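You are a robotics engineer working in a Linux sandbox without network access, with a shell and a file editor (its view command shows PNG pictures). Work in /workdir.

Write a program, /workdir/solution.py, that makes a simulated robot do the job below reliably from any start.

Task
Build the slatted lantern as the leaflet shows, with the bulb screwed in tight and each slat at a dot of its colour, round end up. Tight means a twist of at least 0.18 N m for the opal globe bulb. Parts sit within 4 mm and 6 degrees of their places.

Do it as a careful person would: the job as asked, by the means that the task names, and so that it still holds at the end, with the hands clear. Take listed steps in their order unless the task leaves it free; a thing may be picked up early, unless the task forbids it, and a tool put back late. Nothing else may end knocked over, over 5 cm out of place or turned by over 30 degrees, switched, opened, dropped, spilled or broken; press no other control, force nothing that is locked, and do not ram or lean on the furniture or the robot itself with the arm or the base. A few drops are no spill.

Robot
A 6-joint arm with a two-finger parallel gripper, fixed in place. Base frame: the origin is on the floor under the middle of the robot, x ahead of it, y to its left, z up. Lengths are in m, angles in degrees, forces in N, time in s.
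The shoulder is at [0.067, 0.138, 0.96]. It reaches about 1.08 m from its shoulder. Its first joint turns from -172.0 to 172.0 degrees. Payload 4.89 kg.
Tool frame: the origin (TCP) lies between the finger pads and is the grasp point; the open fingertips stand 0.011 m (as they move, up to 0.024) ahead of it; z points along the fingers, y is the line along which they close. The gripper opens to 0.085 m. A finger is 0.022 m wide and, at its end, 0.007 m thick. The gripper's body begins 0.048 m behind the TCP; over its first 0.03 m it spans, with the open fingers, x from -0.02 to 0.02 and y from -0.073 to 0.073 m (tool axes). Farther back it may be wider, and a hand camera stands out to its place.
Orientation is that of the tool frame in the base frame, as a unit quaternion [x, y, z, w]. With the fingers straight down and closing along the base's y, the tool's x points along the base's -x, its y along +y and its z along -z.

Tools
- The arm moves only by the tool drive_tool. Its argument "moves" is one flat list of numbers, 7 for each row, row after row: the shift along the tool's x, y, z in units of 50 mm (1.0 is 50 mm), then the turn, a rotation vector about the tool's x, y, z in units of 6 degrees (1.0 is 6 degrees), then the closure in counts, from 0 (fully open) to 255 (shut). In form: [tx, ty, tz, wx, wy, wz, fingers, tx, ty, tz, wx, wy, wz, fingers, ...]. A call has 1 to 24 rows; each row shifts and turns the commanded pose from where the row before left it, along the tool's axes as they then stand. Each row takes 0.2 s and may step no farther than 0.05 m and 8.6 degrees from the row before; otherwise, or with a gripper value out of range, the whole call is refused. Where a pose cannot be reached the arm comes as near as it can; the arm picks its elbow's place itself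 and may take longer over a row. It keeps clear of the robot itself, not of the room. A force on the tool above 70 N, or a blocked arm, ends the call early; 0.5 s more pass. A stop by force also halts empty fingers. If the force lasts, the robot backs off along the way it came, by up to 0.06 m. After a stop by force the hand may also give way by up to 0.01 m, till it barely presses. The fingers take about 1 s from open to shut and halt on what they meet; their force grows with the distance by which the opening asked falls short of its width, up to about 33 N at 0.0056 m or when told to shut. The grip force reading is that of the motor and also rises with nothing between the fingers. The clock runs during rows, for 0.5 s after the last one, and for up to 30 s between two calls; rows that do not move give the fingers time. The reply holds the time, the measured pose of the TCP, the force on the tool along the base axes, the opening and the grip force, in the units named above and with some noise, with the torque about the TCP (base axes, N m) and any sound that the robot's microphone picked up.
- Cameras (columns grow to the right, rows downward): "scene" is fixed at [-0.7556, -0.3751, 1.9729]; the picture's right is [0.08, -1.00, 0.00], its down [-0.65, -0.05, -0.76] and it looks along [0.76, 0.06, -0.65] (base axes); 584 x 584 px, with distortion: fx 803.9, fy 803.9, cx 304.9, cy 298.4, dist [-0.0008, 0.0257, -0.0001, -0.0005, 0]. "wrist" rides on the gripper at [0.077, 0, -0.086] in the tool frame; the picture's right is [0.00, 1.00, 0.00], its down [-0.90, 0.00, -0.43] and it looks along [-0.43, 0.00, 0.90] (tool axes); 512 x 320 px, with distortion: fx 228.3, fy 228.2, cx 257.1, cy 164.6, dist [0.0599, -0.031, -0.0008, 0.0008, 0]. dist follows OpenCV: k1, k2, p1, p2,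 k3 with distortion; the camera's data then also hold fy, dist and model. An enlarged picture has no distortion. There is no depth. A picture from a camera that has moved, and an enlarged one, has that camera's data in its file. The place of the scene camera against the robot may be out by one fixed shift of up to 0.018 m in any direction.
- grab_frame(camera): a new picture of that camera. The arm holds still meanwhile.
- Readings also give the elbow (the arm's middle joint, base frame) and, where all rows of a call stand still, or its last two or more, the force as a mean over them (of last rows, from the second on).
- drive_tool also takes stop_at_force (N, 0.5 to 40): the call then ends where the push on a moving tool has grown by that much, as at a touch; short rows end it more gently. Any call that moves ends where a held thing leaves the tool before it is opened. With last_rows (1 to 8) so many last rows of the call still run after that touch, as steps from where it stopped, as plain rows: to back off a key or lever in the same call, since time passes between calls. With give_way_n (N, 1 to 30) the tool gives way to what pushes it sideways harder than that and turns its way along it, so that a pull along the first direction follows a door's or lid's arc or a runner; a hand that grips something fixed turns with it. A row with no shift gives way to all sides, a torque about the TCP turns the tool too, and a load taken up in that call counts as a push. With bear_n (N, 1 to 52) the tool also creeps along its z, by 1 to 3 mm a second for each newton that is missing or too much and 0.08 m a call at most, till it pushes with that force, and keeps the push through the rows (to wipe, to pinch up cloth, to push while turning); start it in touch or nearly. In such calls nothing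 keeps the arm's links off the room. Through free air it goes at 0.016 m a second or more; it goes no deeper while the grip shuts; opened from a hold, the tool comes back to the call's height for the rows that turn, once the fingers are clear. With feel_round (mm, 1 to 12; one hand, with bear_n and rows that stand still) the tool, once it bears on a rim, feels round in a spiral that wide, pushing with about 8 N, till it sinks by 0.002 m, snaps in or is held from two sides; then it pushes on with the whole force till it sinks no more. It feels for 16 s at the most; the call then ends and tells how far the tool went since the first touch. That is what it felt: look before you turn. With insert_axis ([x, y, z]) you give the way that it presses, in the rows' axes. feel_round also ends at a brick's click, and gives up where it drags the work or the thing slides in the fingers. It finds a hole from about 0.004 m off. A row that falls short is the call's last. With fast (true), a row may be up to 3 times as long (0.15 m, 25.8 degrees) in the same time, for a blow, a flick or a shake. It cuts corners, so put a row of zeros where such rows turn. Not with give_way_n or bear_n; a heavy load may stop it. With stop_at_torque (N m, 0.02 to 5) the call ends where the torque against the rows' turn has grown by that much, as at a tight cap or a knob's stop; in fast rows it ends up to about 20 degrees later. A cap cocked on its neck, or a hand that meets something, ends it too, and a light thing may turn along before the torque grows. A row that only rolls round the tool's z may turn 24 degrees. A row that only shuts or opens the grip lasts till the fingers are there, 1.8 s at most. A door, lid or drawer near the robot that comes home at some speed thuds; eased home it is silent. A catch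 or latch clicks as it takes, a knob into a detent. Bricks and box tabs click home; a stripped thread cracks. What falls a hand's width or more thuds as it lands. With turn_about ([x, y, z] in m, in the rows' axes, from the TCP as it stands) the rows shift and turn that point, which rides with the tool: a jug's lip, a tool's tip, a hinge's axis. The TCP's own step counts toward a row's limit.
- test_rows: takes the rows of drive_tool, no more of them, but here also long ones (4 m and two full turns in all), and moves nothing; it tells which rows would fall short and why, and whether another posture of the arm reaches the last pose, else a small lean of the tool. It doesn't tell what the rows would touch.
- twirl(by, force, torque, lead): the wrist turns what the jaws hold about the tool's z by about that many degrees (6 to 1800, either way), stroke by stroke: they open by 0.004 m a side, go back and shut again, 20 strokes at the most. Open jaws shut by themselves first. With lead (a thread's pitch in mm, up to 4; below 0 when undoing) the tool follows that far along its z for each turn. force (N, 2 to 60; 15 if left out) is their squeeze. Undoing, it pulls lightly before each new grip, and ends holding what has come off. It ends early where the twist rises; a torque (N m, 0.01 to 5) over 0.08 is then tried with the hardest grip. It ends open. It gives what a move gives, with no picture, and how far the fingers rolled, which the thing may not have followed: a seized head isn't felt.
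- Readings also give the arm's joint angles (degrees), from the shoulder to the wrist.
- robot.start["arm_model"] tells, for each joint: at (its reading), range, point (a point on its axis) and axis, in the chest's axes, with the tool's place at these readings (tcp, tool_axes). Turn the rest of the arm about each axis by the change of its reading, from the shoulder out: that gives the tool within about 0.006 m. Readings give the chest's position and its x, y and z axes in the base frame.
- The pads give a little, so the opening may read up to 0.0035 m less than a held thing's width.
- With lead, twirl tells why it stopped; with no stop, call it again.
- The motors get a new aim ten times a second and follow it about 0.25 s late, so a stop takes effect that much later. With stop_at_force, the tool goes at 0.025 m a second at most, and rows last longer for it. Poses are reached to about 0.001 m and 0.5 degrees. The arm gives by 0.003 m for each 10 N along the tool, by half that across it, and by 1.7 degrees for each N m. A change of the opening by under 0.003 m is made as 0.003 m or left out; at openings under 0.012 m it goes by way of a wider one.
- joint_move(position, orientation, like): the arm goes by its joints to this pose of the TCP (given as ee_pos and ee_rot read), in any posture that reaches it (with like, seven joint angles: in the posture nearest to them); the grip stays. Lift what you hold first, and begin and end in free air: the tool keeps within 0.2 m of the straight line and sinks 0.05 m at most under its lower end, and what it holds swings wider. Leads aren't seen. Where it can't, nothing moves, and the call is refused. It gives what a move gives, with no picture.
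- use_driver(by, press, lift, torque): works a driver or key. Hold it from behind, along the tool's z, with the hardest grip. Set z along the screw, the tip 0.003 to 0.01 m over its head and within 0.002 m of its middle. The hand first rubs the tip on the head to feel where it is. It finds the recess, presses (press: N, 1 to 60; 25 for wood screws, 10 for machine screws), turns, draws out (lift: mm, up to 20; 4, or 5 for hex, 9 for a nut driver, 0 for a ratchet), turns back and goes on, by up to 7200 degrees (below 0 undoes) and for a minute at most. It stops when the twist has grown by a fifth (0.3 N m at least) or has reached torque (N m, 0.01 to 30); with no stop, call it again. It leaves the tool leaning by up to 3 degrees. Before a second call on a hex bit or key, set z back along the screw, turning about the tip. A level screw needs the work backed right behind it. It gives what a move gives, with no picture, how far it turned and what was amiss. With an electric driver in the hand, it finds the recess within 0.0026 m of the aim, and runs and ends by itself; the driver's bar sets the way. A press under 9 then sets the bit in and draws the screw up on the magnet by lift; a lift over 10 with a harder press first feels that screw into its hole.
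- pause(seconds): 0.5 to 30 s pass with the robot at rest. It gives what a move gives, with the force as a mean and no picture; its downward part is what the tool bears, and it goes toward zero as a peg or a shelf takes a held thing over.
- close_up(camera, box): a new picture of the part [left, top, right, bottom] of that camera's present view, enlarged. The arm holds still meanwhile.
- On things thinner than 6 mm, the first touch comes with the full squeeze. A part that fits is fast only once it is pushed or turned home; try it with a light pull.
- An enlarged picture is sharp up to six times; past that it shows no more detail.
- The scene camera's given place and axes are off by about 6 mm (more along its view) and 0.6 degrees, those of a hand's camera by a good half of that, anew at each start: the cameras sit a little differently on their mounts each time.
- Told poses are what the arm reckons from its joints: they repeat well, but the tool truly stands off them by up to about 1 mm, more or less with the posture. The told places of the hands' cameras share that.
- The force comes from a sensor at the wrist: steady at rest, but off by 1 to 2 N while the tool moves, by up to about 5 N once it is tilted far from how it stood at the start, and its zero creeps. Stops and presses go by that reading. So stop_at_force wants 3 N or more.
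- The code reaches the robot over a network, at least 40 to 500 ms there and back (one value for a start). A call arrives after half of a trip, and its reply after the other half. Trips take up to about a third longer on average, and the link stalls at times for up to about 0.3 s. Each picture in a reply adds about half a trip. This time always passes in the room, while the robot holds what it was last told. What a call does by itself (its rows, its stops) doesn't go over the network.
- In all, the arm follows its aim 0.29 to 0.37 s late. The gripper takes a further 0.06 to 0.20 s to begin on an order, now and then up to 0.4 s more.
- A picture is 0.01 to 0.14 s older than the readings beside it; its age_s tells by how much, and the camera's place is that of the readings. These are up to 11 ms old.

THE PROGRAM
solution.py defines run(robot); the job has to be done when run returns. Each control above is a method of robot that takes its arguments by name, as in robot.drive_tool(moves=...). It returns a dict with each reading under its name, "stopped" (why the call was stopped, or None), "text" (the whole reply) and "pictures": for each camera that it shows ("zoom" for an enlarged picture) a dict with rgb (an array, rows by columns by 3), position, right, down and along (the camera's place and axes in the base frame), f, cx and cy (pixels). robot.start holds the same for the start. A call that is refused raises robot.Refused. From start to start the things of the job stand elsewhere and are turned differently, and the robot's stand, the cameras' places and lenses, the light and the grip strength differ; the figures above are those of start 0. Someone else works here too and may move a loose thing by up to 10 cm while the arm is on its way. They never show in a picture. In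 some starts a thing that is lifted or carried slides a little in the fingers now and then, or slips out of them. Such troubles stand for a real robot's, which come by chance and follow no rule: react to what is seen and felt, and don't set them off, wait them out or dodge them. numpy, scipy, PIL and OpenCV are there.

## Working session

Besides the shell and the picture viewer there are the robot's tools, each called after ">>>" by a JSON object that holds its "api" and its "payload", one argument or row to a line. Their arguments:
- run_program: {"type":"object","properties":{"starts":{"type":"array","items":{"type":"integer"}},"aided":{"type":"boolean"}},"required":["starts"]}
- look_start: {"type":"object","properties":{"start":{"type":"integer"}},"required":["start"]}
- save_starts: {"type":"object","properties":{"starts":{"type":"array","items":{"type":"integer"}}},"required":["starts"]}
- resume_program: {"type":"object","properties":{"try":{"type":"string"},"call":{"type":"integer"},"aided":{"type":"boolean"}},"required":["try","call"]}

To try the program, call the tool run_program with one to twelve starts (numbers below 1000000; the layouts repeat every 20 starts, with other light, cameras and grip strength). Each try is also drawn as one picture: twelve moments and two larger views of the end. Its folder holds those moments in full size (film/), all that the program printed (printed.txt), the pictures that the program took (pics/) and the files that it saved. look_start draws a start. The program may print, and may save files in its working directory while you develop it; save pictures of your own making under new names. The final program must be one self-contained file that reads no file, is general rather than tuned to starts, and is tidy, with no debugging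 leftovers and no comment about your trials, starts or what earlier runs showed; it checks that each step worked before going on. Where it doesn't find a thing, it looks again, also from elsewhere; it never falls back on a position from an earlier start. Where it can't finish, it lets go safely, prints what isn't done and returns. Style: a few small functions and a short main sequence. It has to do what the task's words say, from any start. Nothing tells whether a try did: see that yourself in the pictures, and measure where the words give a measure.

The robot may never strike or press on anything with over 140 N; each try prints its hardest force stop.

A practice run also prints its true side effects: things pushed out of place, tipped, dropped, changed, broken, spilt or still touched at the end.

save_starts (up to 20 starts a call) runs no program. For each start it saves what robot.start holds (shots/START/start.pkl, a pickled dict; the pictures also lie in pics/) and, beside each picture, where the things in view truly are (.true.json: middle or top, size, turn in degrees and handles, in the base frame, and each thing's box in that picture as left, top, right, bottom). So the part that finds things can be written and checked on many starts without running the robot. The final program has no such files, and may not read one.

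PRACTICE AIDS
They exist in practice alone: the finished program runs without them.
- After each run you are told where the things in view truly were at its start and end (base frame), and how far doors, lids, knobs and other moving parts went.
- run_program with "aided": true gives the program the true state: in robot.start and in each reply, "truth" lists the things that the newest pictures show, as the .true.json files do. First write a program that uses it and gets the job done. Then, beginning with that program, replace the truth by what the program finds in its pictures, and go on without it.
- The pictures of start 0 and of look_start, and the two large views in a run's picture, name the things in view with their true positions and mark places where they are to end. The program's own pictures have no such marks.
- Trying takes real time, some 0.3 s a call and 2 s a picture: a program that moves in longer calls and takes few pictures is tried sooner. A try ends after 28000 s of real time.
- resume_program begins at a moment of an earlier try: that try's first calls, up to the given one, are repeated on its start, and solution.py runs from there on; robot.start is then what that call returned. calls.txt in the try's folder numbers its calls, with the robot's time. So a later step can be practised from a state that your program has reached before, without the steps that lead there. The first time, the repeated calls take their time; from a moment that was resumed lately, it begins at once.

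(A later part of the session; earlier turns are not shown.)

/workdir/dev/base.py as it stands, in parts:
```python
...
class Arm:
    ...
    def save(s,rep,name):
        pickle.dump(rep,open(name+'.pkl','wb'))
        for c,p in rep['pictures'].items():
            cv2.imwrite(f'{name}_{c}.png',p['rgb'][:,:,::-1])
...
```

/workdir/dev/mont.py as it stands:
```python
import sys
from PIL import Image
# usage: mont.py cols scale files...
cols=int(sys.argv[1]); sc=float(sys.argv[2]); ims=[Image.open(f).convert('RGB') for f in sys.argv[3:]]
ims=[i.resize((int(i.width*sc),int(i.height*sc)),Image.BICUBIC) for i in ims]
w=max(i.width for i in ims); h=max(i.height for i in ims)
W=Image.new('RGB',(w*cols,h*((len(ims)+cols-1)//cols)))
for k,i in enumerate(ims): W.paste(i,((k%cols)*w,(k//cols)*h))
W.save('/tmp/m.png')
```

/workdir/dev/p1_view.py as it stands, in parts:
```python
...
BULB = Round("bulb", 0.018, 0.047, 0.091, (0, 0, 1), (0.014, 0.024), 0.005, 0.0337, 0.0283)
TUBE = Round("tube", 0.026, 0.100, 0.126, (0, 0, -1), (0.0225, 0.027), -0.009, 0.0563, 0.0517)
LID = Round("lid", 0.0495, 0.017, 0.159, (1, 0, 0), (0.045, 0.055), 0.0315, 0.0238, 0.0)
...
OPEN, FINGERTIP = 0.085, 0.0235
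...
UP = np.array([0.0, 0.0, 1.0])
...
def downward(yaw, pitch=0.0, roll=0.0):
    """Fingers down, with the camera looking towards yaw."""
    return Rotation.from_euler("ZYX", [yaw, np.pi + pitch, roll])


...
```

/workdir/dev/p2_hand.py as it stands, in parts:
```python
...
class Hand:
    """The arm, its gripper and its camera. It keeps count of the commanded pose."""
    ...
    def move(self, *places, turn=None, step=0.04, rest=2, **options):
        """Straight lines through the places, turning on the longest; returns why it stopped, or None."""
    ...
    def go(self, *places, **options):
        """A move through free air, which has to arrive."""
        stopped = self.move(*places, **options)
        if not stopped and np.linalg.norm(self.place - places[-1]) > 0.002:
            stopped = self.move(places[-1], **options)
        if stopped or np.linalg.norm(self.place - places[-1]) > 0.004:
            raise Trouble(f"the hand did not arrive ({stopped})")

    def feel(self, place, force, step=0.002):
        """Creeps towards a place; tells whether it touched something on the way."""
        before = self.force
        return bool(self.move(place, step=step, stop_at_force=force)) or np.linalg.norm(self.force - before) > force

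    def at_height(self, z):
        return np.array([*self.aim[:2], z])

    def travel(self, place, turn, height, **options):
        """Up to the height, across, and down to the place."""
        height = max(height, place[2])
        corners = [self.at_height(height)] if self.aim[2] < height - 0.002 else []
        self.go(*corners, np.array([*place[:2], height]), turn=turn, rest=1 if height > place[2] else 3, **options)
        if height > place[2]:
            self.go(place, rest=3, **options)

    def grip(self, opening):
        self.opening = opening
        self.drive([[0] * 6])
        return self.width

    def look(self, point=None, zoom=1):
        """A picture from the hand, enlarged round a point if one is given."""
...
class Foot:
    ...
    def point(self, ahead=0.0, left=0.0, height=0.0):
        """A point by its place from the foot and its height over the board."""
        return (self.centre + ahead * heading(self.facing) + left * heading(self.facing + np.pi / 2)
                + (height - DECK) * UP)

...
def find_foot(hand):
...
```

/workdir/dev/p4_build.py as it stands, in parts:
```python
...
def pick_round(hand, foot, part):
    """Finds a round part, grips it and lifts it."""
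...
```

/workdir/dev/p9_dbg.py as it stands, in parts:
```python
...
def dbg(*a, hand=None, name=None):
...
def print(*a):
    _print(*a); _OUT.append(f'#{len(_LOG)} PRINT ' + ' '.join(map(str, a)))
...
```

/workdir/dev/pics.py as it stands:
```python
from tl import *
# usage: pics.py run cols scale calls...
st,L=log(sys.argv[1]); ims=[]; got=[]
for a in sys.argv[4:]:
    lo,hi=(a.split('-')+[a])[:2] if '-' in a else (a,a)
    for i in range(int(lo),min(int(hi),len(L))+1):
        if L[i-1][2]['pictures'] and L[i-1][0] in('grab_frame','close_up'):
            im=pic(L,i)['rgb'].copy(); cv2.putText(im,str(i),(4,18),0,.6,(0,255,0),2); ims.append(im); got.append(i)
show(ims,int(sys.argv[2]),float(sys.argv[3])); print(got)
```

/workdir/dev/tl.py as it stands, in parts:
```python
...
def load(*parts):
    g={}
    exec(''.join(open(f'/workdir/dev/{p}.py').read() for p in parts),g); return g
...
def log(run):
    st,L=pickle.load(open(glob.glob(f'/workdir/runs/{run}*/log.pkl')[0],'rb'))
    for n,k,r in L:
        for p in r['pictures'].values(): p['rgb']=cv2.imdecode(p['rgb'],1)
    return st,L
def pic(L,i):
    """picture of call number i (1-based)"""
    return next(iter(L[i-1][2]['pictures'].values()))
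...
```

```bash
cd /workdir; cat > /tmp/a.py <<'E'
from tl import *
for run in ['018_start1/','018_start10','018_start13','018_start15','018_start4']:
    run=run.rstrip('/')
    st,L=pickle.load(open(f'/workdir/runs/{run}/log.pkl','rb'))
    txt=open(f'/workdir/runs/{run}/dbg.txt').read().split('\n')
    print(run)
    for l in txt:
        if ' lifted ' in l:
            i=int(l.split()[0][1:]); z=float(re.search(r'inhand \[\S+ \S+ (\S+)\]',l).group(1))
            g=L[i-3][2]; r=L[i-1][2]; r2=L[i][2]
            print(i,'z',z,'grip F',np.array(g['contact_force']),'M',np.array(g['moment']),'gf',g['grip_force'],'| lift F',np.array(r['contact_force']),r['grip_force'],'t',round(r['time_s'],1))
E
/tmp/py /tmp/a.py
```

```text
018_start1
101 z 65.5 grip F [ 0.2 -0.4  0.1] M [-0.01  0.09  0.  ] gf 23.6 | lift F [ 0.3  0.2 -0.2] 23.9 t 196.8
123 z 81.8 grip F [ 0.1 -0.1  0.3] M [0.03 0.04 0.01] gf 23.4 | lift F [ 0.5  0.1 -0.4] 23.8 t 225.4
139 z 65.7 grip F [ 0.   0.5 -0.1] M [-0.07  0.    0.  ] gf 24.1 | lift F [ 0.4 -0.1 -0.8] 23.5 t 244.3
163 z 66.3 grip F [0.1 0.  0.1] M [0.   0.02 0.01] gf 23.4 | lift F [0.7 0.4 0.1] 23.6 t 273.9
187 z 65.0 grip F [0.3 0.5 0.5] M [-0.05  0.04  0.01] gf 23.3 | lift F [0.1 0.2 0. ] 23.6 t 307.2
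211 z 65.8 grip F [-0.3  0.3 -0.2] M [-0.11  0.06  0.01] gf 23.8 | lift F [-0.2  0.4 -0.7] 23.5 t 338.5
233 z 65.5 grip F [-0.2 -0.2  0.4] M [-0.06  0.09  0.01] gf 23.8 | lift F [ 0.   0.  -0.1] 23.8 t 368.5
257 z 65.2 grip F [-0.1 -0.1  0.4] M [0.01 0.02 0.  ] gf 23.8 | lift F [-0.1  0.  -0.1] 24.0 t 399.4
279 z 64.8 grip F [0.1 0.2 0.2] M [0.   0.02 0.  ] gf 23.2 | lift F [-0.3  0.6  0.4] 24.4 t 428.8
303 z 65.6 grip F [-0.7 -0.3  1. ] M [-0.01 -0.01  0.01] gf 23.3 | lift F [ 0.4  0.  -0.1] 23.6 t 459.7
327 z 64.7 grip F [-0.7 -0.5  0.2] M [-0.06  0.06  0.01] gf 23.2 | lift F [ 0.3  0.1 -0.3] 23.5 t 491.5
351 z 66.1 grip F [ 0.2 -0.2  0.2] M [-0.05  0.14  0.02] gf 23.7 | lift F [-0.1  0.5 -0.2] 23.2 t 522.5
018_start10
101 z 64.8 grip F [0.  0.5 0.5] M [-0.19  0.11  0.  ] gf 32.4 | lift F [ 0.3 -0.3  0. ] 32.4 t 213.8
125 z 65.1 grip F [ 0.4 -0.6  0. ] M [-0.04  0.18  0.03] gf 32.7 | lift F [ 0.4  0.1 -0.5] 33.1 t 248.3
149 z 63.7 grip F [ 0.5 -0.2 -0.3] M [ 0.02  0.1  -0.01] gf 32.6 | lift F [ 0.5  0.3 -0.4] 32.6 t 285.6
173 z 64.3 grip F [0.8 0.3 0.2] M [-0.04  0.11  0.  ] gf 32.5 | lift F [ 0.7  0.5 -0.7] 32.3 t 319.2
197 z 64.89 grip F [0.2 0.1 0. ] M [-0.03  0.08  0.01] gf 32.4 | lift F [ 0.4  0.1 -0.4] 32.2 t 356.1
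223 z 63.4 grip F [0.3 0.1 0. ] M [-0.05  0.1   0.  ] gf 32.9 | lift F [ 0.6 -0.2 -0.5] 32.5 t 393.0
247 z 63.49 grip F [-0.1  0.2  0.1] M [-0.12  0.06 -0.01] gf 32.2 | lift F [ 0.  -0.4 -0.2] 32.4 t 428.5
273 z 63.9 grip F [ 0.3  0.7 -0.5] M [-0.11  0.05  0.01] gf 32.7 | lift F [ 0.2  0.2 -0.5] 32.6 t 464.9
295 z 64.4 grip F [-0.1  0.4  0.4] M [-0.06 -0.02  0.  ] gf 32.3 | lift F [ 0.4  0.4 -0.9] 32.2 t 498.3
317 z 64.1 grip F [0.2 0.2 0.4] M [-0.08  0.09  0.  ] gf 32.2 | lift F [ 0.6  0.1 -0.2] 32.4 t 529.4
341 z 63.9 grip F [0.5 0.6 0.3] M [-0.06  0.08  0.  ] gf 32.6 | lift F [ 0.1  0.6 -0.7] 32.9 t 565.5
357 z 65.0 grip F [0.2 0.2 0.6] M [-0.1   0.12  0.  ] gf 32.1 | lift F [ 0.8  0.5 -0.4] 32.3 t 588.0
018_start13
101 z 64.3 grip F [-0.6 -0.3  0. ] M [-0.07  0.    0.  ] gf 22.3 | lift F [-0.2  0.4 -0.9] 22.5 t 216.7
125 z 64.3 grip F [-0.6 -0.8 -0.9] M [-0.04  0.03  0.01] gf 22.3 | lift F [ 0.1  0.  -1.2] 22.5 t 251.4
149 z 83.1 grip F [-0.6  0.  -0.2] M [-0.05 -0.1   0.01] gf 22.4 | lift F [-0.5 -0.1 -0.7] 23.2 t 288.6
175 z 64.29 grip F [-0.6 -0.7 -0.1] M [-0.02  0.    0.01] gf 22.8 | lift F [-0.4 -0.3 -0.8] 22.9 t 326.1
191 z 65.3 grip F [-0.5 -0.2 -0.5] M [-0.01 -0.07 -0.01] gf 22.4 | lift F [-0.4 -0.1 -1. ] 22.8 t 349.0
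213 z 94.3 grip F [0.  0.3 0.4] M [-0.06 -0.01  0.01] gf 22.8 | lift F [ 0.5 -0.2 -0.5] 23.2 t 382.3
231 z 64.5 grip F [-0.2 -0.1  0.1] M [ 0.01 -0.06  0.02] gf 22.5 | lift F [ 0.2  0.  -0.3] 22.7 t 408.7
253 z 64.2 grip F [-0.1  0.6 -0.6] M [-0.01 -0.11  0.01] gf 22.8 | lift F [-0.3  0.5 -0.8] 22.4 t 441.3
275 z 64.8 grip F [ 2.2  1.2 -0.9] M [ 0.28 -0.21  0.  ] gf 23.2 | lift F [ 0.2 -0.2 -1. ] 23.0 t 474.8
299 z 64.5 grip F [ 0.1 -0.2  0. ] M [ 0.09 -0.1  -0.01] gf 22.6 | lift F [ 0.2 -0.1 -1.1] 22.9 t 510.1
321 z 64.5 grip F [ 0.2 -0.1  0.1] M [0.03 0.   0.01] gf 22.6 | lift F [ 0.  -0.4 -0.7] 22.3 t 544.2
342 z 64.1 grip F [ 0.   0.1 -0.2] M [ 0.01 -0.03  0.01] gf 22.2 | lift F [-0.1 -0.3 -0.9] 22.9 t 574.2
018_start15
101 z 64.0 grip F [-0.4 -0.5  0.4] M [-0.04  0.07  0.02] gf 32.3 | lift F [ 0.1 -0.2 -0.6] 32.0 t 213.5
123 z 63.6 grip F [0.  0.1 0.2] M [-0.03  0.04  0.02] gf 32.0 | lift F [ 0.  -0.1 -0.6] 32.0 t 245.3
147 z 65.5 grip F [-0.1  0.3  0.5] M [-0.04 -0.01  0.02] gf 32.6 | lift F [ 0.1  0.3 -0.3] 32.4 t 282.9
171 z 63.1 grip F [0.3 0.4 0.5] M [-0.04  0.04  0.02] gf 32.2 | lift F [ 0.1  0.2 -0.7] 32.2 t 317.1
195 z 64.0 grip F [-0.3 -0.4  0.6] M [-0.02  0.06  0.01] gf 32.3 | lift F [-0.2  0.2 -0.5] 32.4 t 354.4
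217 z 63.1 grip F [-0.5 -0.1  1. ] M [ 0.02 -0.07  0.02] gf 32.2 | lift F [-0.5  0.4 -0.3] 32.9 t 387.7
241 z 63.5 grip F [0.4 0.  0.1] M [0.   0.06 0.01] gf 32.2 | lift F [0.3 0.3 0. ] 32.7 t 423.8
265 z 64.5 grip F [ 0.3 -0.1  0.3] M [0.01 0.05 0.02] gf 32.3 | lift F [-0.2  0.  -0.6] 32.1 t 458.4
287 z 85.3 grip F [-0.5 -0.2 -0.1] M [ 0.   -0.02  0.02] gf 32.4 | lift F [-0.2  0.5 -0.6] 32.7 t 492.0
303 z 63.8 grip F [0.4 0.1 0.1] M [-0.03  0.07  0.02] gf 32.1 | lift F [-0.1  0.  -0.9] 32.6 t 514.1
327 z 64.2 grip F [-0.1 -0.2  0.1] M [ 0.03 -0.01  0.02] gf 32.0 | lift F [ 0.3  0.1 -0.6] 32.4 t 550.7
351 z 64.1 grip F [-0.7 -0.3  0.2] M [ 0.04 -0.08  0.04] gf 32.8 | lift F [ 0.4 -0.3 -0.8] 33.0 t 586.4
018_start4
101 z 64.1 grip F [-0.4  0.   0.7] M [ 0.01 -0.04 -0.02] gf 30.9 | lift F [-0.7  0.2 -0.5] 31.2 t 213.7
125 z 64.4 grip F [-1.1 -0.1  0.3] M [ 0.03 -0.14 -0.01] gf 31.8 | lift F [-1.2 -0.6 -0.7] 31.1 t 247.4
147 z 65.0 grip F [-1.  -0.7  0.9] M [ 0.12 -0.12 -0.01] gf 32.3 | lift F [-1.5  0.  -0.7] 31.4 t 282.1
169 z 64.2 grip F [-0.6 -0.2  0.6] M [ 0.05 -0.06 -0.02] gf 31.3 | lift F [-0.6 -0.6 -0.7] 31.3 t 313.1
193 z 63.5 grip F [-0.7 -0.5 -0.1] M [ 0.08 -0.08 -0.02] gf 31.4 | lift F [-0.7 -0.9  0. ] 30.8 t 350.1
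217 z 64.1 grip F [-0.4  0.   0.3] M [ 0.02 -0.04 -0.02] gf 31.2 | lift F [-0.6 -0.1 -0.4] 31.7 t 385.0
241 z 64.5 grip F [-0.7 -0.4  0.4] M [ 0.07 -0.06 -0.02] gf 31.7 | lift F [-0.4 -0.2 -0.3] 31.1 t 420.6
265 z 63.7 grip F [-0.6 -0.3 -0.5] M [ 0.04 -0.07 -0.01] gf 32.3 | lift F [-0.7 -0.3 -0.5] 31.7 t 454.7
289 z 64.3 grip F [-0.9 -0.2  0.6] M [ 0.06 -0.13 -0.01] gf 30.3 | lift F [-1.1 -0.9 -0.3] 32.0 t 489.5
311 z 63.9 grip F [-0.1  0.   0.2] M [0. 0. 0.] gf 31.8 | lift F [-0.8 -0.3 -0.6] 31.2 t 522.2
335 z 63.4 grip F [-0.5 -0.6 -0.4] M [ 0.1  -0.05 -0.02] gf 31.4 | lift F [-0.5  0.  -0.8] 31.1 t 557.3
357 z 64.1 grip F [-1.3  0.  -0.6] M [ 0.01 -0.14 -0.02] gf 31.4 | lift F [-0.8 -0.9 -0.5] 31.4 t 589.8
```

```bash
cd /workdir; cat dev/mk.sh; python - <<'E'
import json,glob
f=sorted(glob.glob('shots/*/pics/*scene*.true.json')+glob.glob('shots/*/*scene*.true.json'))
print(len(f),f[:2])
d=json.load(open(f[0]))
for t in (d if isinstance(d,list) else d.get('things',d)):
    if 'slat' not in t['name'] or 'leaf' in t['name']: print(t)
import pickle
s=pickle.load(open('shots/0/start.pkl','rb')); print(s['arm_model'])
E
cat > dev/x_round.py <<'E'


def run(robot):
    hand = Hand(robot)
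    foot = find_foot(hand)
    dbg("foot", foot.centre * 1e3, np.degrees(foot.angle), np.degrees(foot.facing), hand.mount[:3] * 1e3, np.degrees(hand.mount[3:]))
    robot.close_up(camera="scene", box=[0, 0, 584, 584])
    for part in (BULB, LID, TUBE):
        try:
            pick_round(hand, foot, part)
            home = hand.aim - 0.04 * UP
            for k in range(7):
                hand.travel(foot.point(height=0.27), downward(foot.facing), foot.board + 0.27)
                dbg("hover", hand=hand, name=part.name)
                hand.travel(home + 0.03 * UP, downward(foot.facing), foot.board + 0.27)
                hand.feel(home - 0.002 * UP, 5, step=0.005)
                hand.grip(min(part.width + 0.025, OPEN))
                if k == 6:
                    break
                hand.go(hand.aim + 0.06 * UP)
                hand.feel(home, 5, step=0.005)
                hand.grip(part.squeeze)
                dbg("gripped", hand=hand, name=part.name)
                hand.go(hand.aim + 0.04 * UP, step=0.01, rest=0)
        except Trouble as t:
            dbg("LOST", t, hand=hand, name=part.name)
        hand.grip(OPEN)
        hand.move(hand.at_height(foot.board + 0.25))
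        hand.look()
E
cd dev; cat p1_view.py p2_hand.py p3_find.py p4_build.py x_round.py p9_dbg.py > ../solution.py
```

```text
cd /workdir; cat dev/p1_view.py dev/p2_hand.py dev/p3_find.py dev/p4_build.py dev/p9_dbg.py > solution.py; python -m py_compile solution.py
20 ['shots/0/pics/000_scene.true.json', 'shots/1/pics/000_scene.true.json']
{'name': 'diffuser tube', 'centre': [0.236, -0.491, 0.809], 'size': [0.056, 0.056, 0.1], 'yaw': -135.0, 'tilt': 0, 'foot_top_z': [0.759, 0.859], 'box': [387, 404, 422, 462]}
{'name': 'lantern lid', 'centre': [0.344, -0.588, 0.782], 'size': [0.098, 0.098, 0.046], 'yaw': -135.0, 'tilt': 0, 'foot_top_z': [0.759, 0.805], 'box': [426, 388, 476, 425]}
{'name': 'opal globe bulb', 'centre': [0.713, -0.099, 0.791], 'size': [0.034, 0.034, 0.064], 'yaw': -135.0, 'tilt': 0, 'foot_top_z': [0.759, 0.823], 'box': [227, 257, 241, 277]}
{'at': [-2.9, 1.45, 0.0, 106.64, 108.16, 90.03, -2.84], 'range': [[-170.0, 170.0], [-95.0, 112.0], [0.0, 0.0], [2.0, 164.0], [-66.0, 273.0], [-170.0, 170.0], [-175.0, 175.0]], 'point': [[0.06, 0.0, 0.0], [0.067, 0.1378, 0.0], [0.067, 0.1378, 0.0], [0.0711, 0.0064, 0.4249], [0.4433, -0.0124, 0.3031], [0.4497, 0.1144, 0.3031], [0.5497, 0.1093, 0.2032]], 'axis': [[0.0, 0.0, 1.0], [0.0506, 0.9987, 0.0], [0.0, 0.0, 0.0], [0.0506, 0.9987, 0.0], [-0.0506, -0.9987, 0.0], [-0.9987, 0.0506, -0.0011], [0.0011, -0.0007, -1.0]], 'slides': [False, False, False, False, False, False, False], 'tcp': [0.5498, 0.1092, 0.0612], 'tool_axes': [[-1.0, 0.0012, -0.0011], [0.0012, 1.0, -0.0007], [0.0011, -0.0007, -1.0]]}
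```

>>> {"api": "run_program", "payload": {
  "starts": [1,10,13,15],
  "aided": true
}}

```text
start 1: the program ran to its end; ended at 562 s after 308 calls; force stops 0; side effects: none; picture: runs/019_start1/film.png
truly, at the start (base frame, m): diffuser tube middle [0.307, -0.562, 0.809], turned -135.0 degrees; red slat middle [0.722, -0.295, 0.834], turned -45.0 degrees; plain slat middle [0.422, -0.481, 0.834], turned -45.0 degrees; blue slat middle [0.692, -0.324, 0.834], turned -45.0 degrees; red slat middle [0.452, -0.452, 0.834], turned -45.0 degrees; plain slat middle [0.393, -0.511, 0.834], turned -45.0 degrees; blue slat middle [0.752, -0.265, 0.834], turned -45.0 degrees; red slat middle [0.636, -0.268, 0.834], turned -45.0 degrees; plain slat middle [0.449, -0.568, 0.834], turned -45.0 degrees; blue slat middle [0.509, -0.508, 0.834], turned -45.0 degrees; red slat middle [0.479, -0.538, 0.834], turned -45.0 degrees; plain slat middle [0.666, -0.238, 0.834], turned -45.0 degrees; blue slat middle [0.695, -0.208, 0.834], turned -45.0 degrees; lantern lid middle [0.414, -0.659, 0.782], turned -135.0 degrees; opal globe bulb middle [0.784, -0.17, 0.791], turned -135.0 degrees; lantern foot middle [0.59, -0.406, 0.791], turned -135.0 degrees
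truly, at the end (base frame, m): diffuser tube middle [0.307, -0.562, 0.809], turned -135.0 degrees; red slat middle [0.722, -0.295, 0.834], turned -45.0 degrees; plain slat middle [0.422, -0.482, 0.834], turned -45.0 degrees; blue slat middle [0.692, -0.325, 0.834], turned -45.0 degrees; red slat middle [0.452, -0.452, 0.834], turned -45.0 degrees; plain slat middle [0.392, -0.511, 0.834], turned -45.0 degrees; blue slat middle [0.752, -0.265, 0.834], turned -45.0 degrees; red slat middle [0.636, -0.268, 0.834], turned -45.0 degrees; plain slat middle [0.449, -0.568, 0.834], turned -45.0 degrees; blue slat middle [0.508, -0.509, 0.834], turned -45.0 degrees; red slat middle [0.479, -0.538, 0.834], turned -45.0 degrees; plain slat middle [0.665, -0.238, 0.834], turned -45.0 degrees; blue slat middle [0.695, -0.209, 0.834], turned -45.0 degrees; lantern lid middle [0.417, -0.659, 0.782], turned -141.0 degrees; opal globe bulb middle [0.783, -0.17, 0.791], turned -135.0 degrees; lantern foot middle [0.59, -0.406, 0.791], turned -135.0 degrees

start 10: the program ran to its end; ended at 598 s after 306 calls; force stops 0; side effects: none; picture: runs/019_start10/film.png
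truly, at the start (base frame, m): diffuser tube middle [0.271, -0.526, 0.809], turned -135.0 degrees; red slat middle [0.687, -0.259, 0.834], turned -45.0 degrees; plain slat middle [0.387, -0.446, 0.834], turned -45.0 degrees; blue slat middle [0.657, -0.289, 0.834], turned -45.0 degrees; red slat middle [0.417, -0.416, 0.834], turned -45.0 degrees; plain slat middle [0.357, -0.476, 0.834], turned -45.0 degrees; blue slat middle [0.717, -0.23, 0.834], turned -45.0 degrees; red slat middle [0.601, -0.232, 0.834], turned -45.0 degrees; plain slat middle [0.414, -0.532, 0.834], turned -45.0 degrees; blue slat middle [0.473, -0.473, 0.834], turned -45.0 degrees; red slat middle [0.444, -0.503, 0.834], turned -45.0 degrees; plain slat middle [0.63, -0.203, 0.834], turned -45.0 degrees; blue slat middle [0.66, -0.173, 0.834], turned -45.0 degrees; lantern lid middle [0.379, -0.624, 0.782], turned -135.0 degrees; opal globe bulb middle [0.748, -0.134, 0.791], turned -135.0 degrees; lantern foot middle [0.554, -0.371, 0.791], turned -135.0 degrees
truly, at the end (base frame, m): diffuser tube middle [0.272, -0.527, 0.809], turned -135.0 degrees; red slat middle [0.687, -0.26, 0.834], turned -45.0 degrees; plain slat middle [0.387, -0.446, 0.834], turned -45.0 degrees; blue slat middle [0.657, -0.289, 0.834], turned -45.0 degrees; red slat middle [0.416, -0.417, 0.834], turned -45.0 degrees; plain slat middle [0.357, -0.476, 0.834], turned -45.0 degrees; blue slat middle [0.716, -0.23, 0.834], turned -45.0 degrees; red slat middle [0.6, -0.233, 0.834], turned -45.0 degrees; plain slat middle [0.414, -0.533, 0.834], turned -45.0 degrees; blue slat middle [0.473, -0.473, 0.834], turned -45.0 degrees; red slat middle [0.443, -0.503, 0.834], turned -45.0 degrees; plain slat middle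 [0.63, -0.203, 0.834], turned -45.0 degrees; blue slat middle [0.66, -0.173, 0.834], turned -45.0 degrees; lantern lid middle [0.378, -0.623, 0.782], turned -123.0 degrees; opal globe bulb middle [0.749, -0.134, 0.791], turned -135.0 degrees; lantern foot middle [0.554, -0.371, 0.791], turned -135.0 degrees

start 13: the program ran to its end; ended at 604 s after 305 calls; force stops 0; side effects: none; picture: runs/019_start13/film.png
truly, at the start (base frame, m): diffuser tube middle [0.378, -0.42, 0.809], turned -135.0 degrees; red slat middle [0.793, -0.153, 0.834], turned -45.0 degrees; plain slat middle [0.493, -0.34, 0.834], turned -45.0 degrees; blue slat middle [0.763, -0.183, 0.834], turned -45.0 degrees; red slat middle [0.523, -0.31, 0.834], turned -45.0 degrees; plain slat middle [0.463, -0.37, 0.834], turned -45.0 degrees; blue slat middle [0.823, -0.123, 0.834], turned -45.0 degrees; red slat middle [0.707, -0.126, 0.834], turned -45.0 degrees; plain slat middle [0.52, -0.426, 0.834], turned -45.0 degrees; blue slat middle [0.579, -0.367, 0.834], turned -45.0 degrees; red slat middle [0.55, -0.396, 0.834], turned -45.0 degrees; plain slat middle [0.736, -0.097, 0.834], turned -45.0 degrees; blue slat middle [0.766, -0.067, 0.834], turned -45.0 degrees; lantern lid middle [0.485, -0.518, 0.782], turned -135.0 degrees; opal globe bulb middle [0.855, -0.028, 0.791], turned -135.0 degrees
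truly, at the end (base frame, m): diffuser tube middle [0.378, -0.421, 0.809], turned -135.0 degrees; red slat middle [0.793, -0.153, 0.834], turned -45.0 degrees; plain slat middle [0.493, -0.34, 0.834], turned -45.0 degrees; blue slat middle [0.763, -0.183, 0.834], turned -45.0 degrees; red slat middle [0.523, -0.31, 0.834], turned -45.0 degrees; plain slat middle [0.463, -0.37, 0.834], turned -45.0 degrees; blue slat middle [0.822, -0.124, 0.834], turned -45.0 degrees; red slat middle [0.706, -0.127, 0.834], turned -45.0 degrees; plain slat middle [0.52, -0.426, 0.834], turned -45.0 degrees; blue slat middle [0.579, -0.367, 0.834], turned -45.0 degrees; red slat middle [0.549, -0.397, 0.834], turned -45.0 degrees; plain slat middle [0.736, -0.097, 0.834], turned -45.0 degrees; blue slat middle [0.766, -0.067, 0.834], turned -45.0 degrees; lantern lid middle [0.485, -0.516, 0.782], turned -126.0 degrees; opal globe bulb middle [0.854, -0.028, 0.791], turned -146.0 degrees; lantern foot middle [0.66, -0.264, 0.791], turned -135.0 degrees

start 15: the program ran to its end; ended at 447 s after 236 calls; force stops 0; side effects: none; picture: runs/019_start15/film.png
truly, at the start (base frame, m): diffuser tube middle [0.413, -0.455, 0.809], turned -135.0 degrees; red slat middle [0.828, -0.189, 0.834], turned -45.0 degrees; plain slat middle [0.528, -0.375, 0.834], turned -45.0 degrees; blue slat middle [0.799, -0.218, 0.834], turned -45.0 degrees; red slat middle [0.558, -0.346, 0.834], turned -45.0 degrees; plain slat middle [0.499, -0.405, 0.834], turned -45.0 degrees; blue slat middle [0.858, -0.159, 0.834], turned -45.0 degrees; red slat middle [0.742, -0.162, 0.834], turned -45.0 degrees; plain slat middle [0.555, -0.462, 0.834], turned -45.0 degrees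; blue slat middle [0.615, -0.402, 0.834], turned -45.0 degrees; red slat middle [0.585, -0.432, 0.834], turned -45.0 degrees; plain slat middle [0.772, -0.132, 0.834], turned -45.0 degrees; blue slat middle [0.801, -0.102, 0.834], turned -45.0 degrees; lantern lid middle [0.52, -0.553, 0.782], turned -135.0 degrees; opal globe bulb middle [0.89, -0.063, 0.791], turned -135.0 degrees; lantern foot middle [0.696, -0.3, 0.791], turned -135.0 degrees
truly, at the end (base frame, m): diffuser tube middle [0.44, -0.365, 0.788], turned 152.0 degrees; red slat middle [0.828, -0.189, 0.834], turned -45.0 degrees; plain slat middle [0.528, -0.376, 0.834], turned -45.0 degrees; blue slat middle [0.798, -0.219, 0.834], turned -45.0 degrees; red slat middle [0.558, -0.346, 0.834], turned -45.0 degrees; plain slat middle [0.497, -0.407, 0.834], turned -45.0 degrees; blue slat middle [0.858, -0.159, 0.834], turned -45.0 degrees; red slat middle [0.742, -0.162, 0.834], turned -45.0 degrees; plain slat middle [0.555, -0.462, 0.834], turned -45.0 degrees; blue slat middle [0.614, -0.403, 0.834], turned -45.0 degrees; red slat middle [0.585, -0.432, 0.834], turned -45.0 degrees; plain slat middle [0.771, -0.132, 0.834], turned -45.0 degrees; blue slat middle [0.801, -0.103, 0.834], turned -45.0 degrees; lantern lid middle [0.523, -0.555, 0.782], turned -135.0 degrees; opal globe bulb middle [0.89, -0.063, 0.791], turned -125.0 degrees; lantern foot middle [0.696, -0.3, 0.791], turned -135.0 degrees
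```

```bash
cd /workdir; for s in 1 10 13 15; do echo "== $s"; grep -E "hover|LOST|left the|heard" runs/019_start$s/dbg.txt | sed -E 's/ p \[[^]]*\]//; s/TRUE (opal globe|lantern|diffuser)//; s/hover \| //; s/inhand//; s/yaw.*//' | cut -c1-150 | paste - - - ; done; /tmp/py dev/pics.py 019_start15 2 1 236; ls runs/019_start15/film
```

```text
== 1
#40 w 33.7  bulb  [1.31 0.13 19.90] tilt 1 	#51 w 33.7  bulb  [1.15 0.23 19.80] tilt 1 	#62 w 33.7  bulb  [0.59 -0.48 20.40] tilt 1 
#73 w 33.7  bulb  [1.44 0.09 20.60] tilt 1 	#84 w 33.7  bulb  [1.01 -0.05 20.20] tilt 0 	#95 w 33.7  bulb  [1.51 0.02 19.10] tilt 2 
#106 w 33.7  bulb  [0.94 -0.12 20.10] tilt 1 	#135 w 23.8  lid  [1.44 0.08 25.90] tilt 0 	#146 w 23.8  lid  [1.51 0.15 25.90] tilt 0 
#157 w 23.8  lid  [0.87 0.03 26.20] tilt 0 	#169 w 23.8  lid  [0.59 0.17 25.50] tilt 0 	#180 w 23.8  lid  [-1.54 0.60 24.91] tilt 0 
#191 w 23.8  lid  [-1.53 0.17 25.41] tilt 0 	#202 w 23.8  lid  [-0.33 0.38 25.40] tilt 0 	#231 w 56.4  tube  [2.35 0.43 41.99] tilt 0 
#243 w 56.4  tube  [1.43 -0.20 41.69] tilt 0 	#254 w 56.4  tube  [1.36 -0.27 41.69] tilt 0 	#265 w 56.4  tube  [2.13 0.65 42.09] tilt 0 
#277 w 56.4  tube  [1.22 0.29 42.60] tilt 0 	#288 w 56.4  tube  [1.57 -0.45 41.19] tilt 0 	#300 w 56.4  tube  [-0.68 0.11 42.50] tilt 0 
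== 10
#40 w 33.6  bulb  [-0.16 0.23 19.30] tilt 2 	#51 w 33.6  bulb  [0.30 0.36 19.50] tilt 2 	#62 w 33.6  bulb  [1.94 0.55 18.80] tilt 0 
#73 w 33.6  bulb  [0.95 -0.01 18.70] tilt 0 	#84 w 33.6  bulb  [-0.48 0.11 19.00] tilt 0 	#95 w 33.6  bulb  [0.37 -0.46 18.90] tilt 2 
#106 w 33.6  bulb  [0.09 0.11 19.30] tilt 1 	#135 w 24.1  lid  [0.51 -0.03 25.40] tilt 0 	#147 w 23.5  lid  [-0.12 0.33 24.40] tilt 0 
#158 w 23.5  lid  [-0.40 0.33 25.60] tilt 0 	#169 w 23.5  lid  [-0.34 0.36 25.90] tilt 0 	#180 w 23.5  lid  [-0.27 0.15 25.10] tilt 0 
#191 w 23.5  lid  [0.20 0.27 25.20] tilt 0 	#202 w 23.5  lid  [0.63 0.26 25.20] tilt 0 	#232 w 56.3  tube  [-0.35 -0.19 41.50] tilt 0 
#243 w 56.3  tube  [-0.28 0.06 40.90] tilt 0 	#254 w 56.3  tube  [-0.81 0.14 41.01] tilt 0 	#265 w 56.3  tube  [-0.64 -0.31 39.00] tilt 0 
#276 w 56.3  tube  [0.05 -0.13 43.90] tilt 0 	#287 w 56.3  tube  [-0.88 0.51 40.40] tilt 0 	#298 w 56.3  tube  [-0.46 0.33 40.70] tilt 0 
== 13
#40 w 33.6  bulb  [1.06 -1.38 20.21] tilt 0 	#51 w 33.2  bulb  [-0.21 -1.95 18.90] tilt 5 	#62 w 34.0  bulb  [0.14 -0.75 19.70] tilt 1 
#73 w 34.0  bulb  [0.07 -1.95 19.20] tilt 0 	#84 w 34.0  bulb  [0.64 -1.95 20.11] tilt 0 	#95 w 34.0  bulb  [0.78 -1.24 18.60] tilt 1 
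#106 w 34.0  bulb  [0.84 -1.49 19.30] tilt 0 	#135 w 23.7  lid  [-0.04 -0.79 25.00] tilt 0 	#146 w 23.7  lid  [0.81 -0.69 23.80] tilt 0 
#158 w 23.7  lid  [1.67 -1.07 23.70] tilt 0 	#169 w 23.7  lid  [1.02 -1.04 24.60] tilt 0 	#180 w 23.7  lid  [0.89 -0.43 25.20] tilt 0 
#191 w 23.7  lid  [1.60 -1.14 24.70] tilt 0 	#202 w 23.7  lid  [1.29 -0.66 25.00] tilt 0 	#231 w 56.4  tube  [0.67 -0.98 41.20] tilt 0 
#242 w 56.4  tube  [0.67 -0.56 39.60] tilt 0 	#253 w 56.4  tube  [1.38 -1.13 39.30] tilt 0 	#264 w 56.4  tube  [-0.32 -1.41 41.30] tilt 0 
#275 w 56.4  tube  [0.31 -1.06 39.90] tilt 0 	#286 w 56.4  tube  [-0.04 -0.42 42.60] tilt 0 	#297 w 56.4  tube  [-0.17 -0.54 51.50] tilt 0 
== 15
#40 w 33.3  bulb  [-0.76 -1.86 19.90] tilt 4 	#51 w 33.3  bulb  [-0.46 -0.13 19.60] tilt 0 	#62 w 33.5  bulb  [0.25 -0.41 18.20] tilt 0 
#73 w 33.3  bulb  [-0.25 -0.34 18.30] tilt 0 	#84 w 33.5  bulb  [0.18 -1.19 18.20] tilt 1 	#95 w 33.3  bulb  [-1.09 -0.77 17.40] tilt 3 
#106 w 33.3  bulb  [-0.55 -1.68 18.49] tilt 6 	#135 w 23.5  lid  [0.10 -0.38 25.20] tilt 0 	#147 w 23.5  lid  [-1.17 -0.10 25.60] tilt 0 
#158 w 23.5  lid  [0.01 0.03 24.30] tilt 0 	#170 w 23.5  lid  [-2.00 -0.05 24.60] tilt 0 	#181 w 23.5  lid  [-2.47 -0.05 25.20] tilt 0 
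#192 w 23.5  lid  [-2.87 -0.14 25.00] tilt 0 	#203 w 23.5  lid  [-3.51 -0.68 24.71] tilt 0 	#232 STOP stopped in row 7: the held thing left the tool; th
#232 heard thud	#232 LOST the hand did not arrive (stopped in row 7: the held thing left the tool; the commanded pose is now the measured one) | w 52.5  tube  [78.06 	
[236]
00_0s.png
01_23s.png
02_46s.png
03_68s.png
04_97s.png
05_122s.png
06_155s.png
07_200s.png
08_250s.png
09_293s.png
10_364s.png
11_447s.png
```

View /workdir/runs/019_start15/film.png

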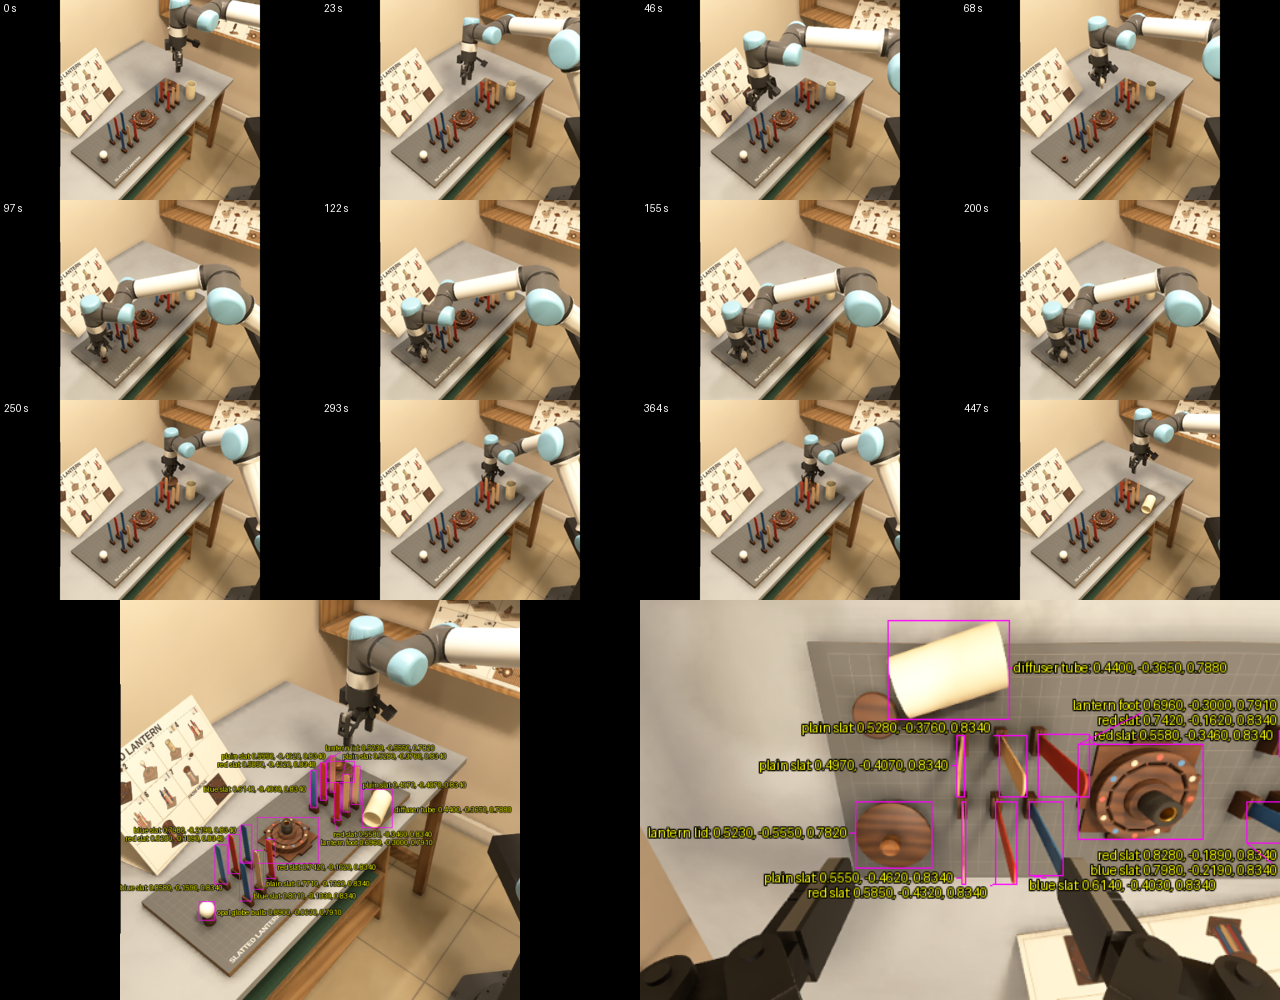

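```bash
cd /workdir; for s in 1 4 10 13 15; do grep " tip " runs/018_start$s/dbg.txt | awk '{printf "%s/%s ",$3,$4}'; echo; done; cat > /tmp/a.py <<'E'
from tl import *
st,L=log('018_start13')
ims=[]
for i in (125,149,213,231,275):
    im=pic(L,i)['rgb'][80:280,206:306]; ims.append(cv2.resize(im,None,fx=2.5,fy=2.5,interpolation=cv2.INTER_CUBIC))
a=np.hstack(ims)
from PIL import Image
b=np.array(Image.open('/workdir/runs/019_start15/film/00_0s.png').convert('RGB')); print(b.shape)
h,w=b.shape[:2]; b=cv2.resize(b[:int(h*.42),int(w*.42):int(w*.84)],(500,500),interpolation=cv2.INTER_CUBIC)
st,L=log('019_start15'); c=cv2.resize(pic(L,236)['rgb'][10:210,70:370],(750,500),interpolation=cv2.INTER_CUBIC)
Image.fromarray(np.vstack([a,np.hstack([b,c])])).save('/tmp/m.png')
E
/tmp/py /tmp/a.py
```

```text
-0.20/0.55 -0.40/0.96 -0.80/-0.19 -1.00/0.67 -1.00/0.02 -0.20/0.62 -0.00/-0.01 -0.80/-0.00 -0.80/0.97 -1.40/0.14 -1.40/1.32 
-0.60/0.21 -0.40/-0.04 -0.20/0.42 -1.20/-0.21 -1.80/0.25 -0.80/-0.32 -0.80/0.26 -1.00/-0.18 -0.60/0.22 -1.40/1.05 -1.60/0.29 -1.60/0.66 
-1.20/-0.05 -1.80/-0.30 -1.80/0.24 -1.00/-0.60 -1.00/1.39 -1.40/-0.31 -2.40/0.88 -0.20/0.13 -0.80/0.09 -1.00/1.58 -1.00/1.05 
-0.80/0.48 -1.40/0.09 2.40/-0.21 -0.00/0.62 -0.40/0.62 0.40/-0.04 -0.20/0.05 -1.40/0.58 -0.80/0.41 -1.60/1.05 
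-0.60/0.55 -1.20/-0.76 -0.80/0.61 -0.20/-0.53 -0.80/0.73 -0.80/-0.42 -1.00/0.96 -0.00/-0.69 -2.20/1.23 -0.40/-0.12 -1.40/0.98 Traceback (most recent call last):
  File "/tmp/a.py", line 5, in <module>
    im=pic(L,i)['rgb'][80:280,206:306]; ims.append(cv2.resize(im,None,fx=2.5,fy=2.5,interpolation=cv2.INTER_CUBIC))
       ~~~^^^^^
  File "/workdir/dev/tl.py", line 18, in pic
    return next(iter(L[i-1][2]['pictures'].values()))
StopIteration
```

View /tmp/m.png

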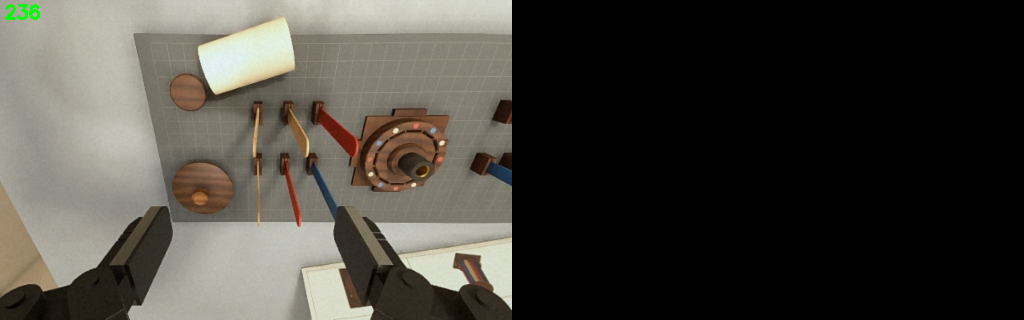

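```bash
cd /workdir; sed -i 's/im=pic(L,i)\[/im=pic(L,i+1)[/' /tmp/a.py; /tmp/py /tmp/a.py
```

```text
(400, 640, 3)
```

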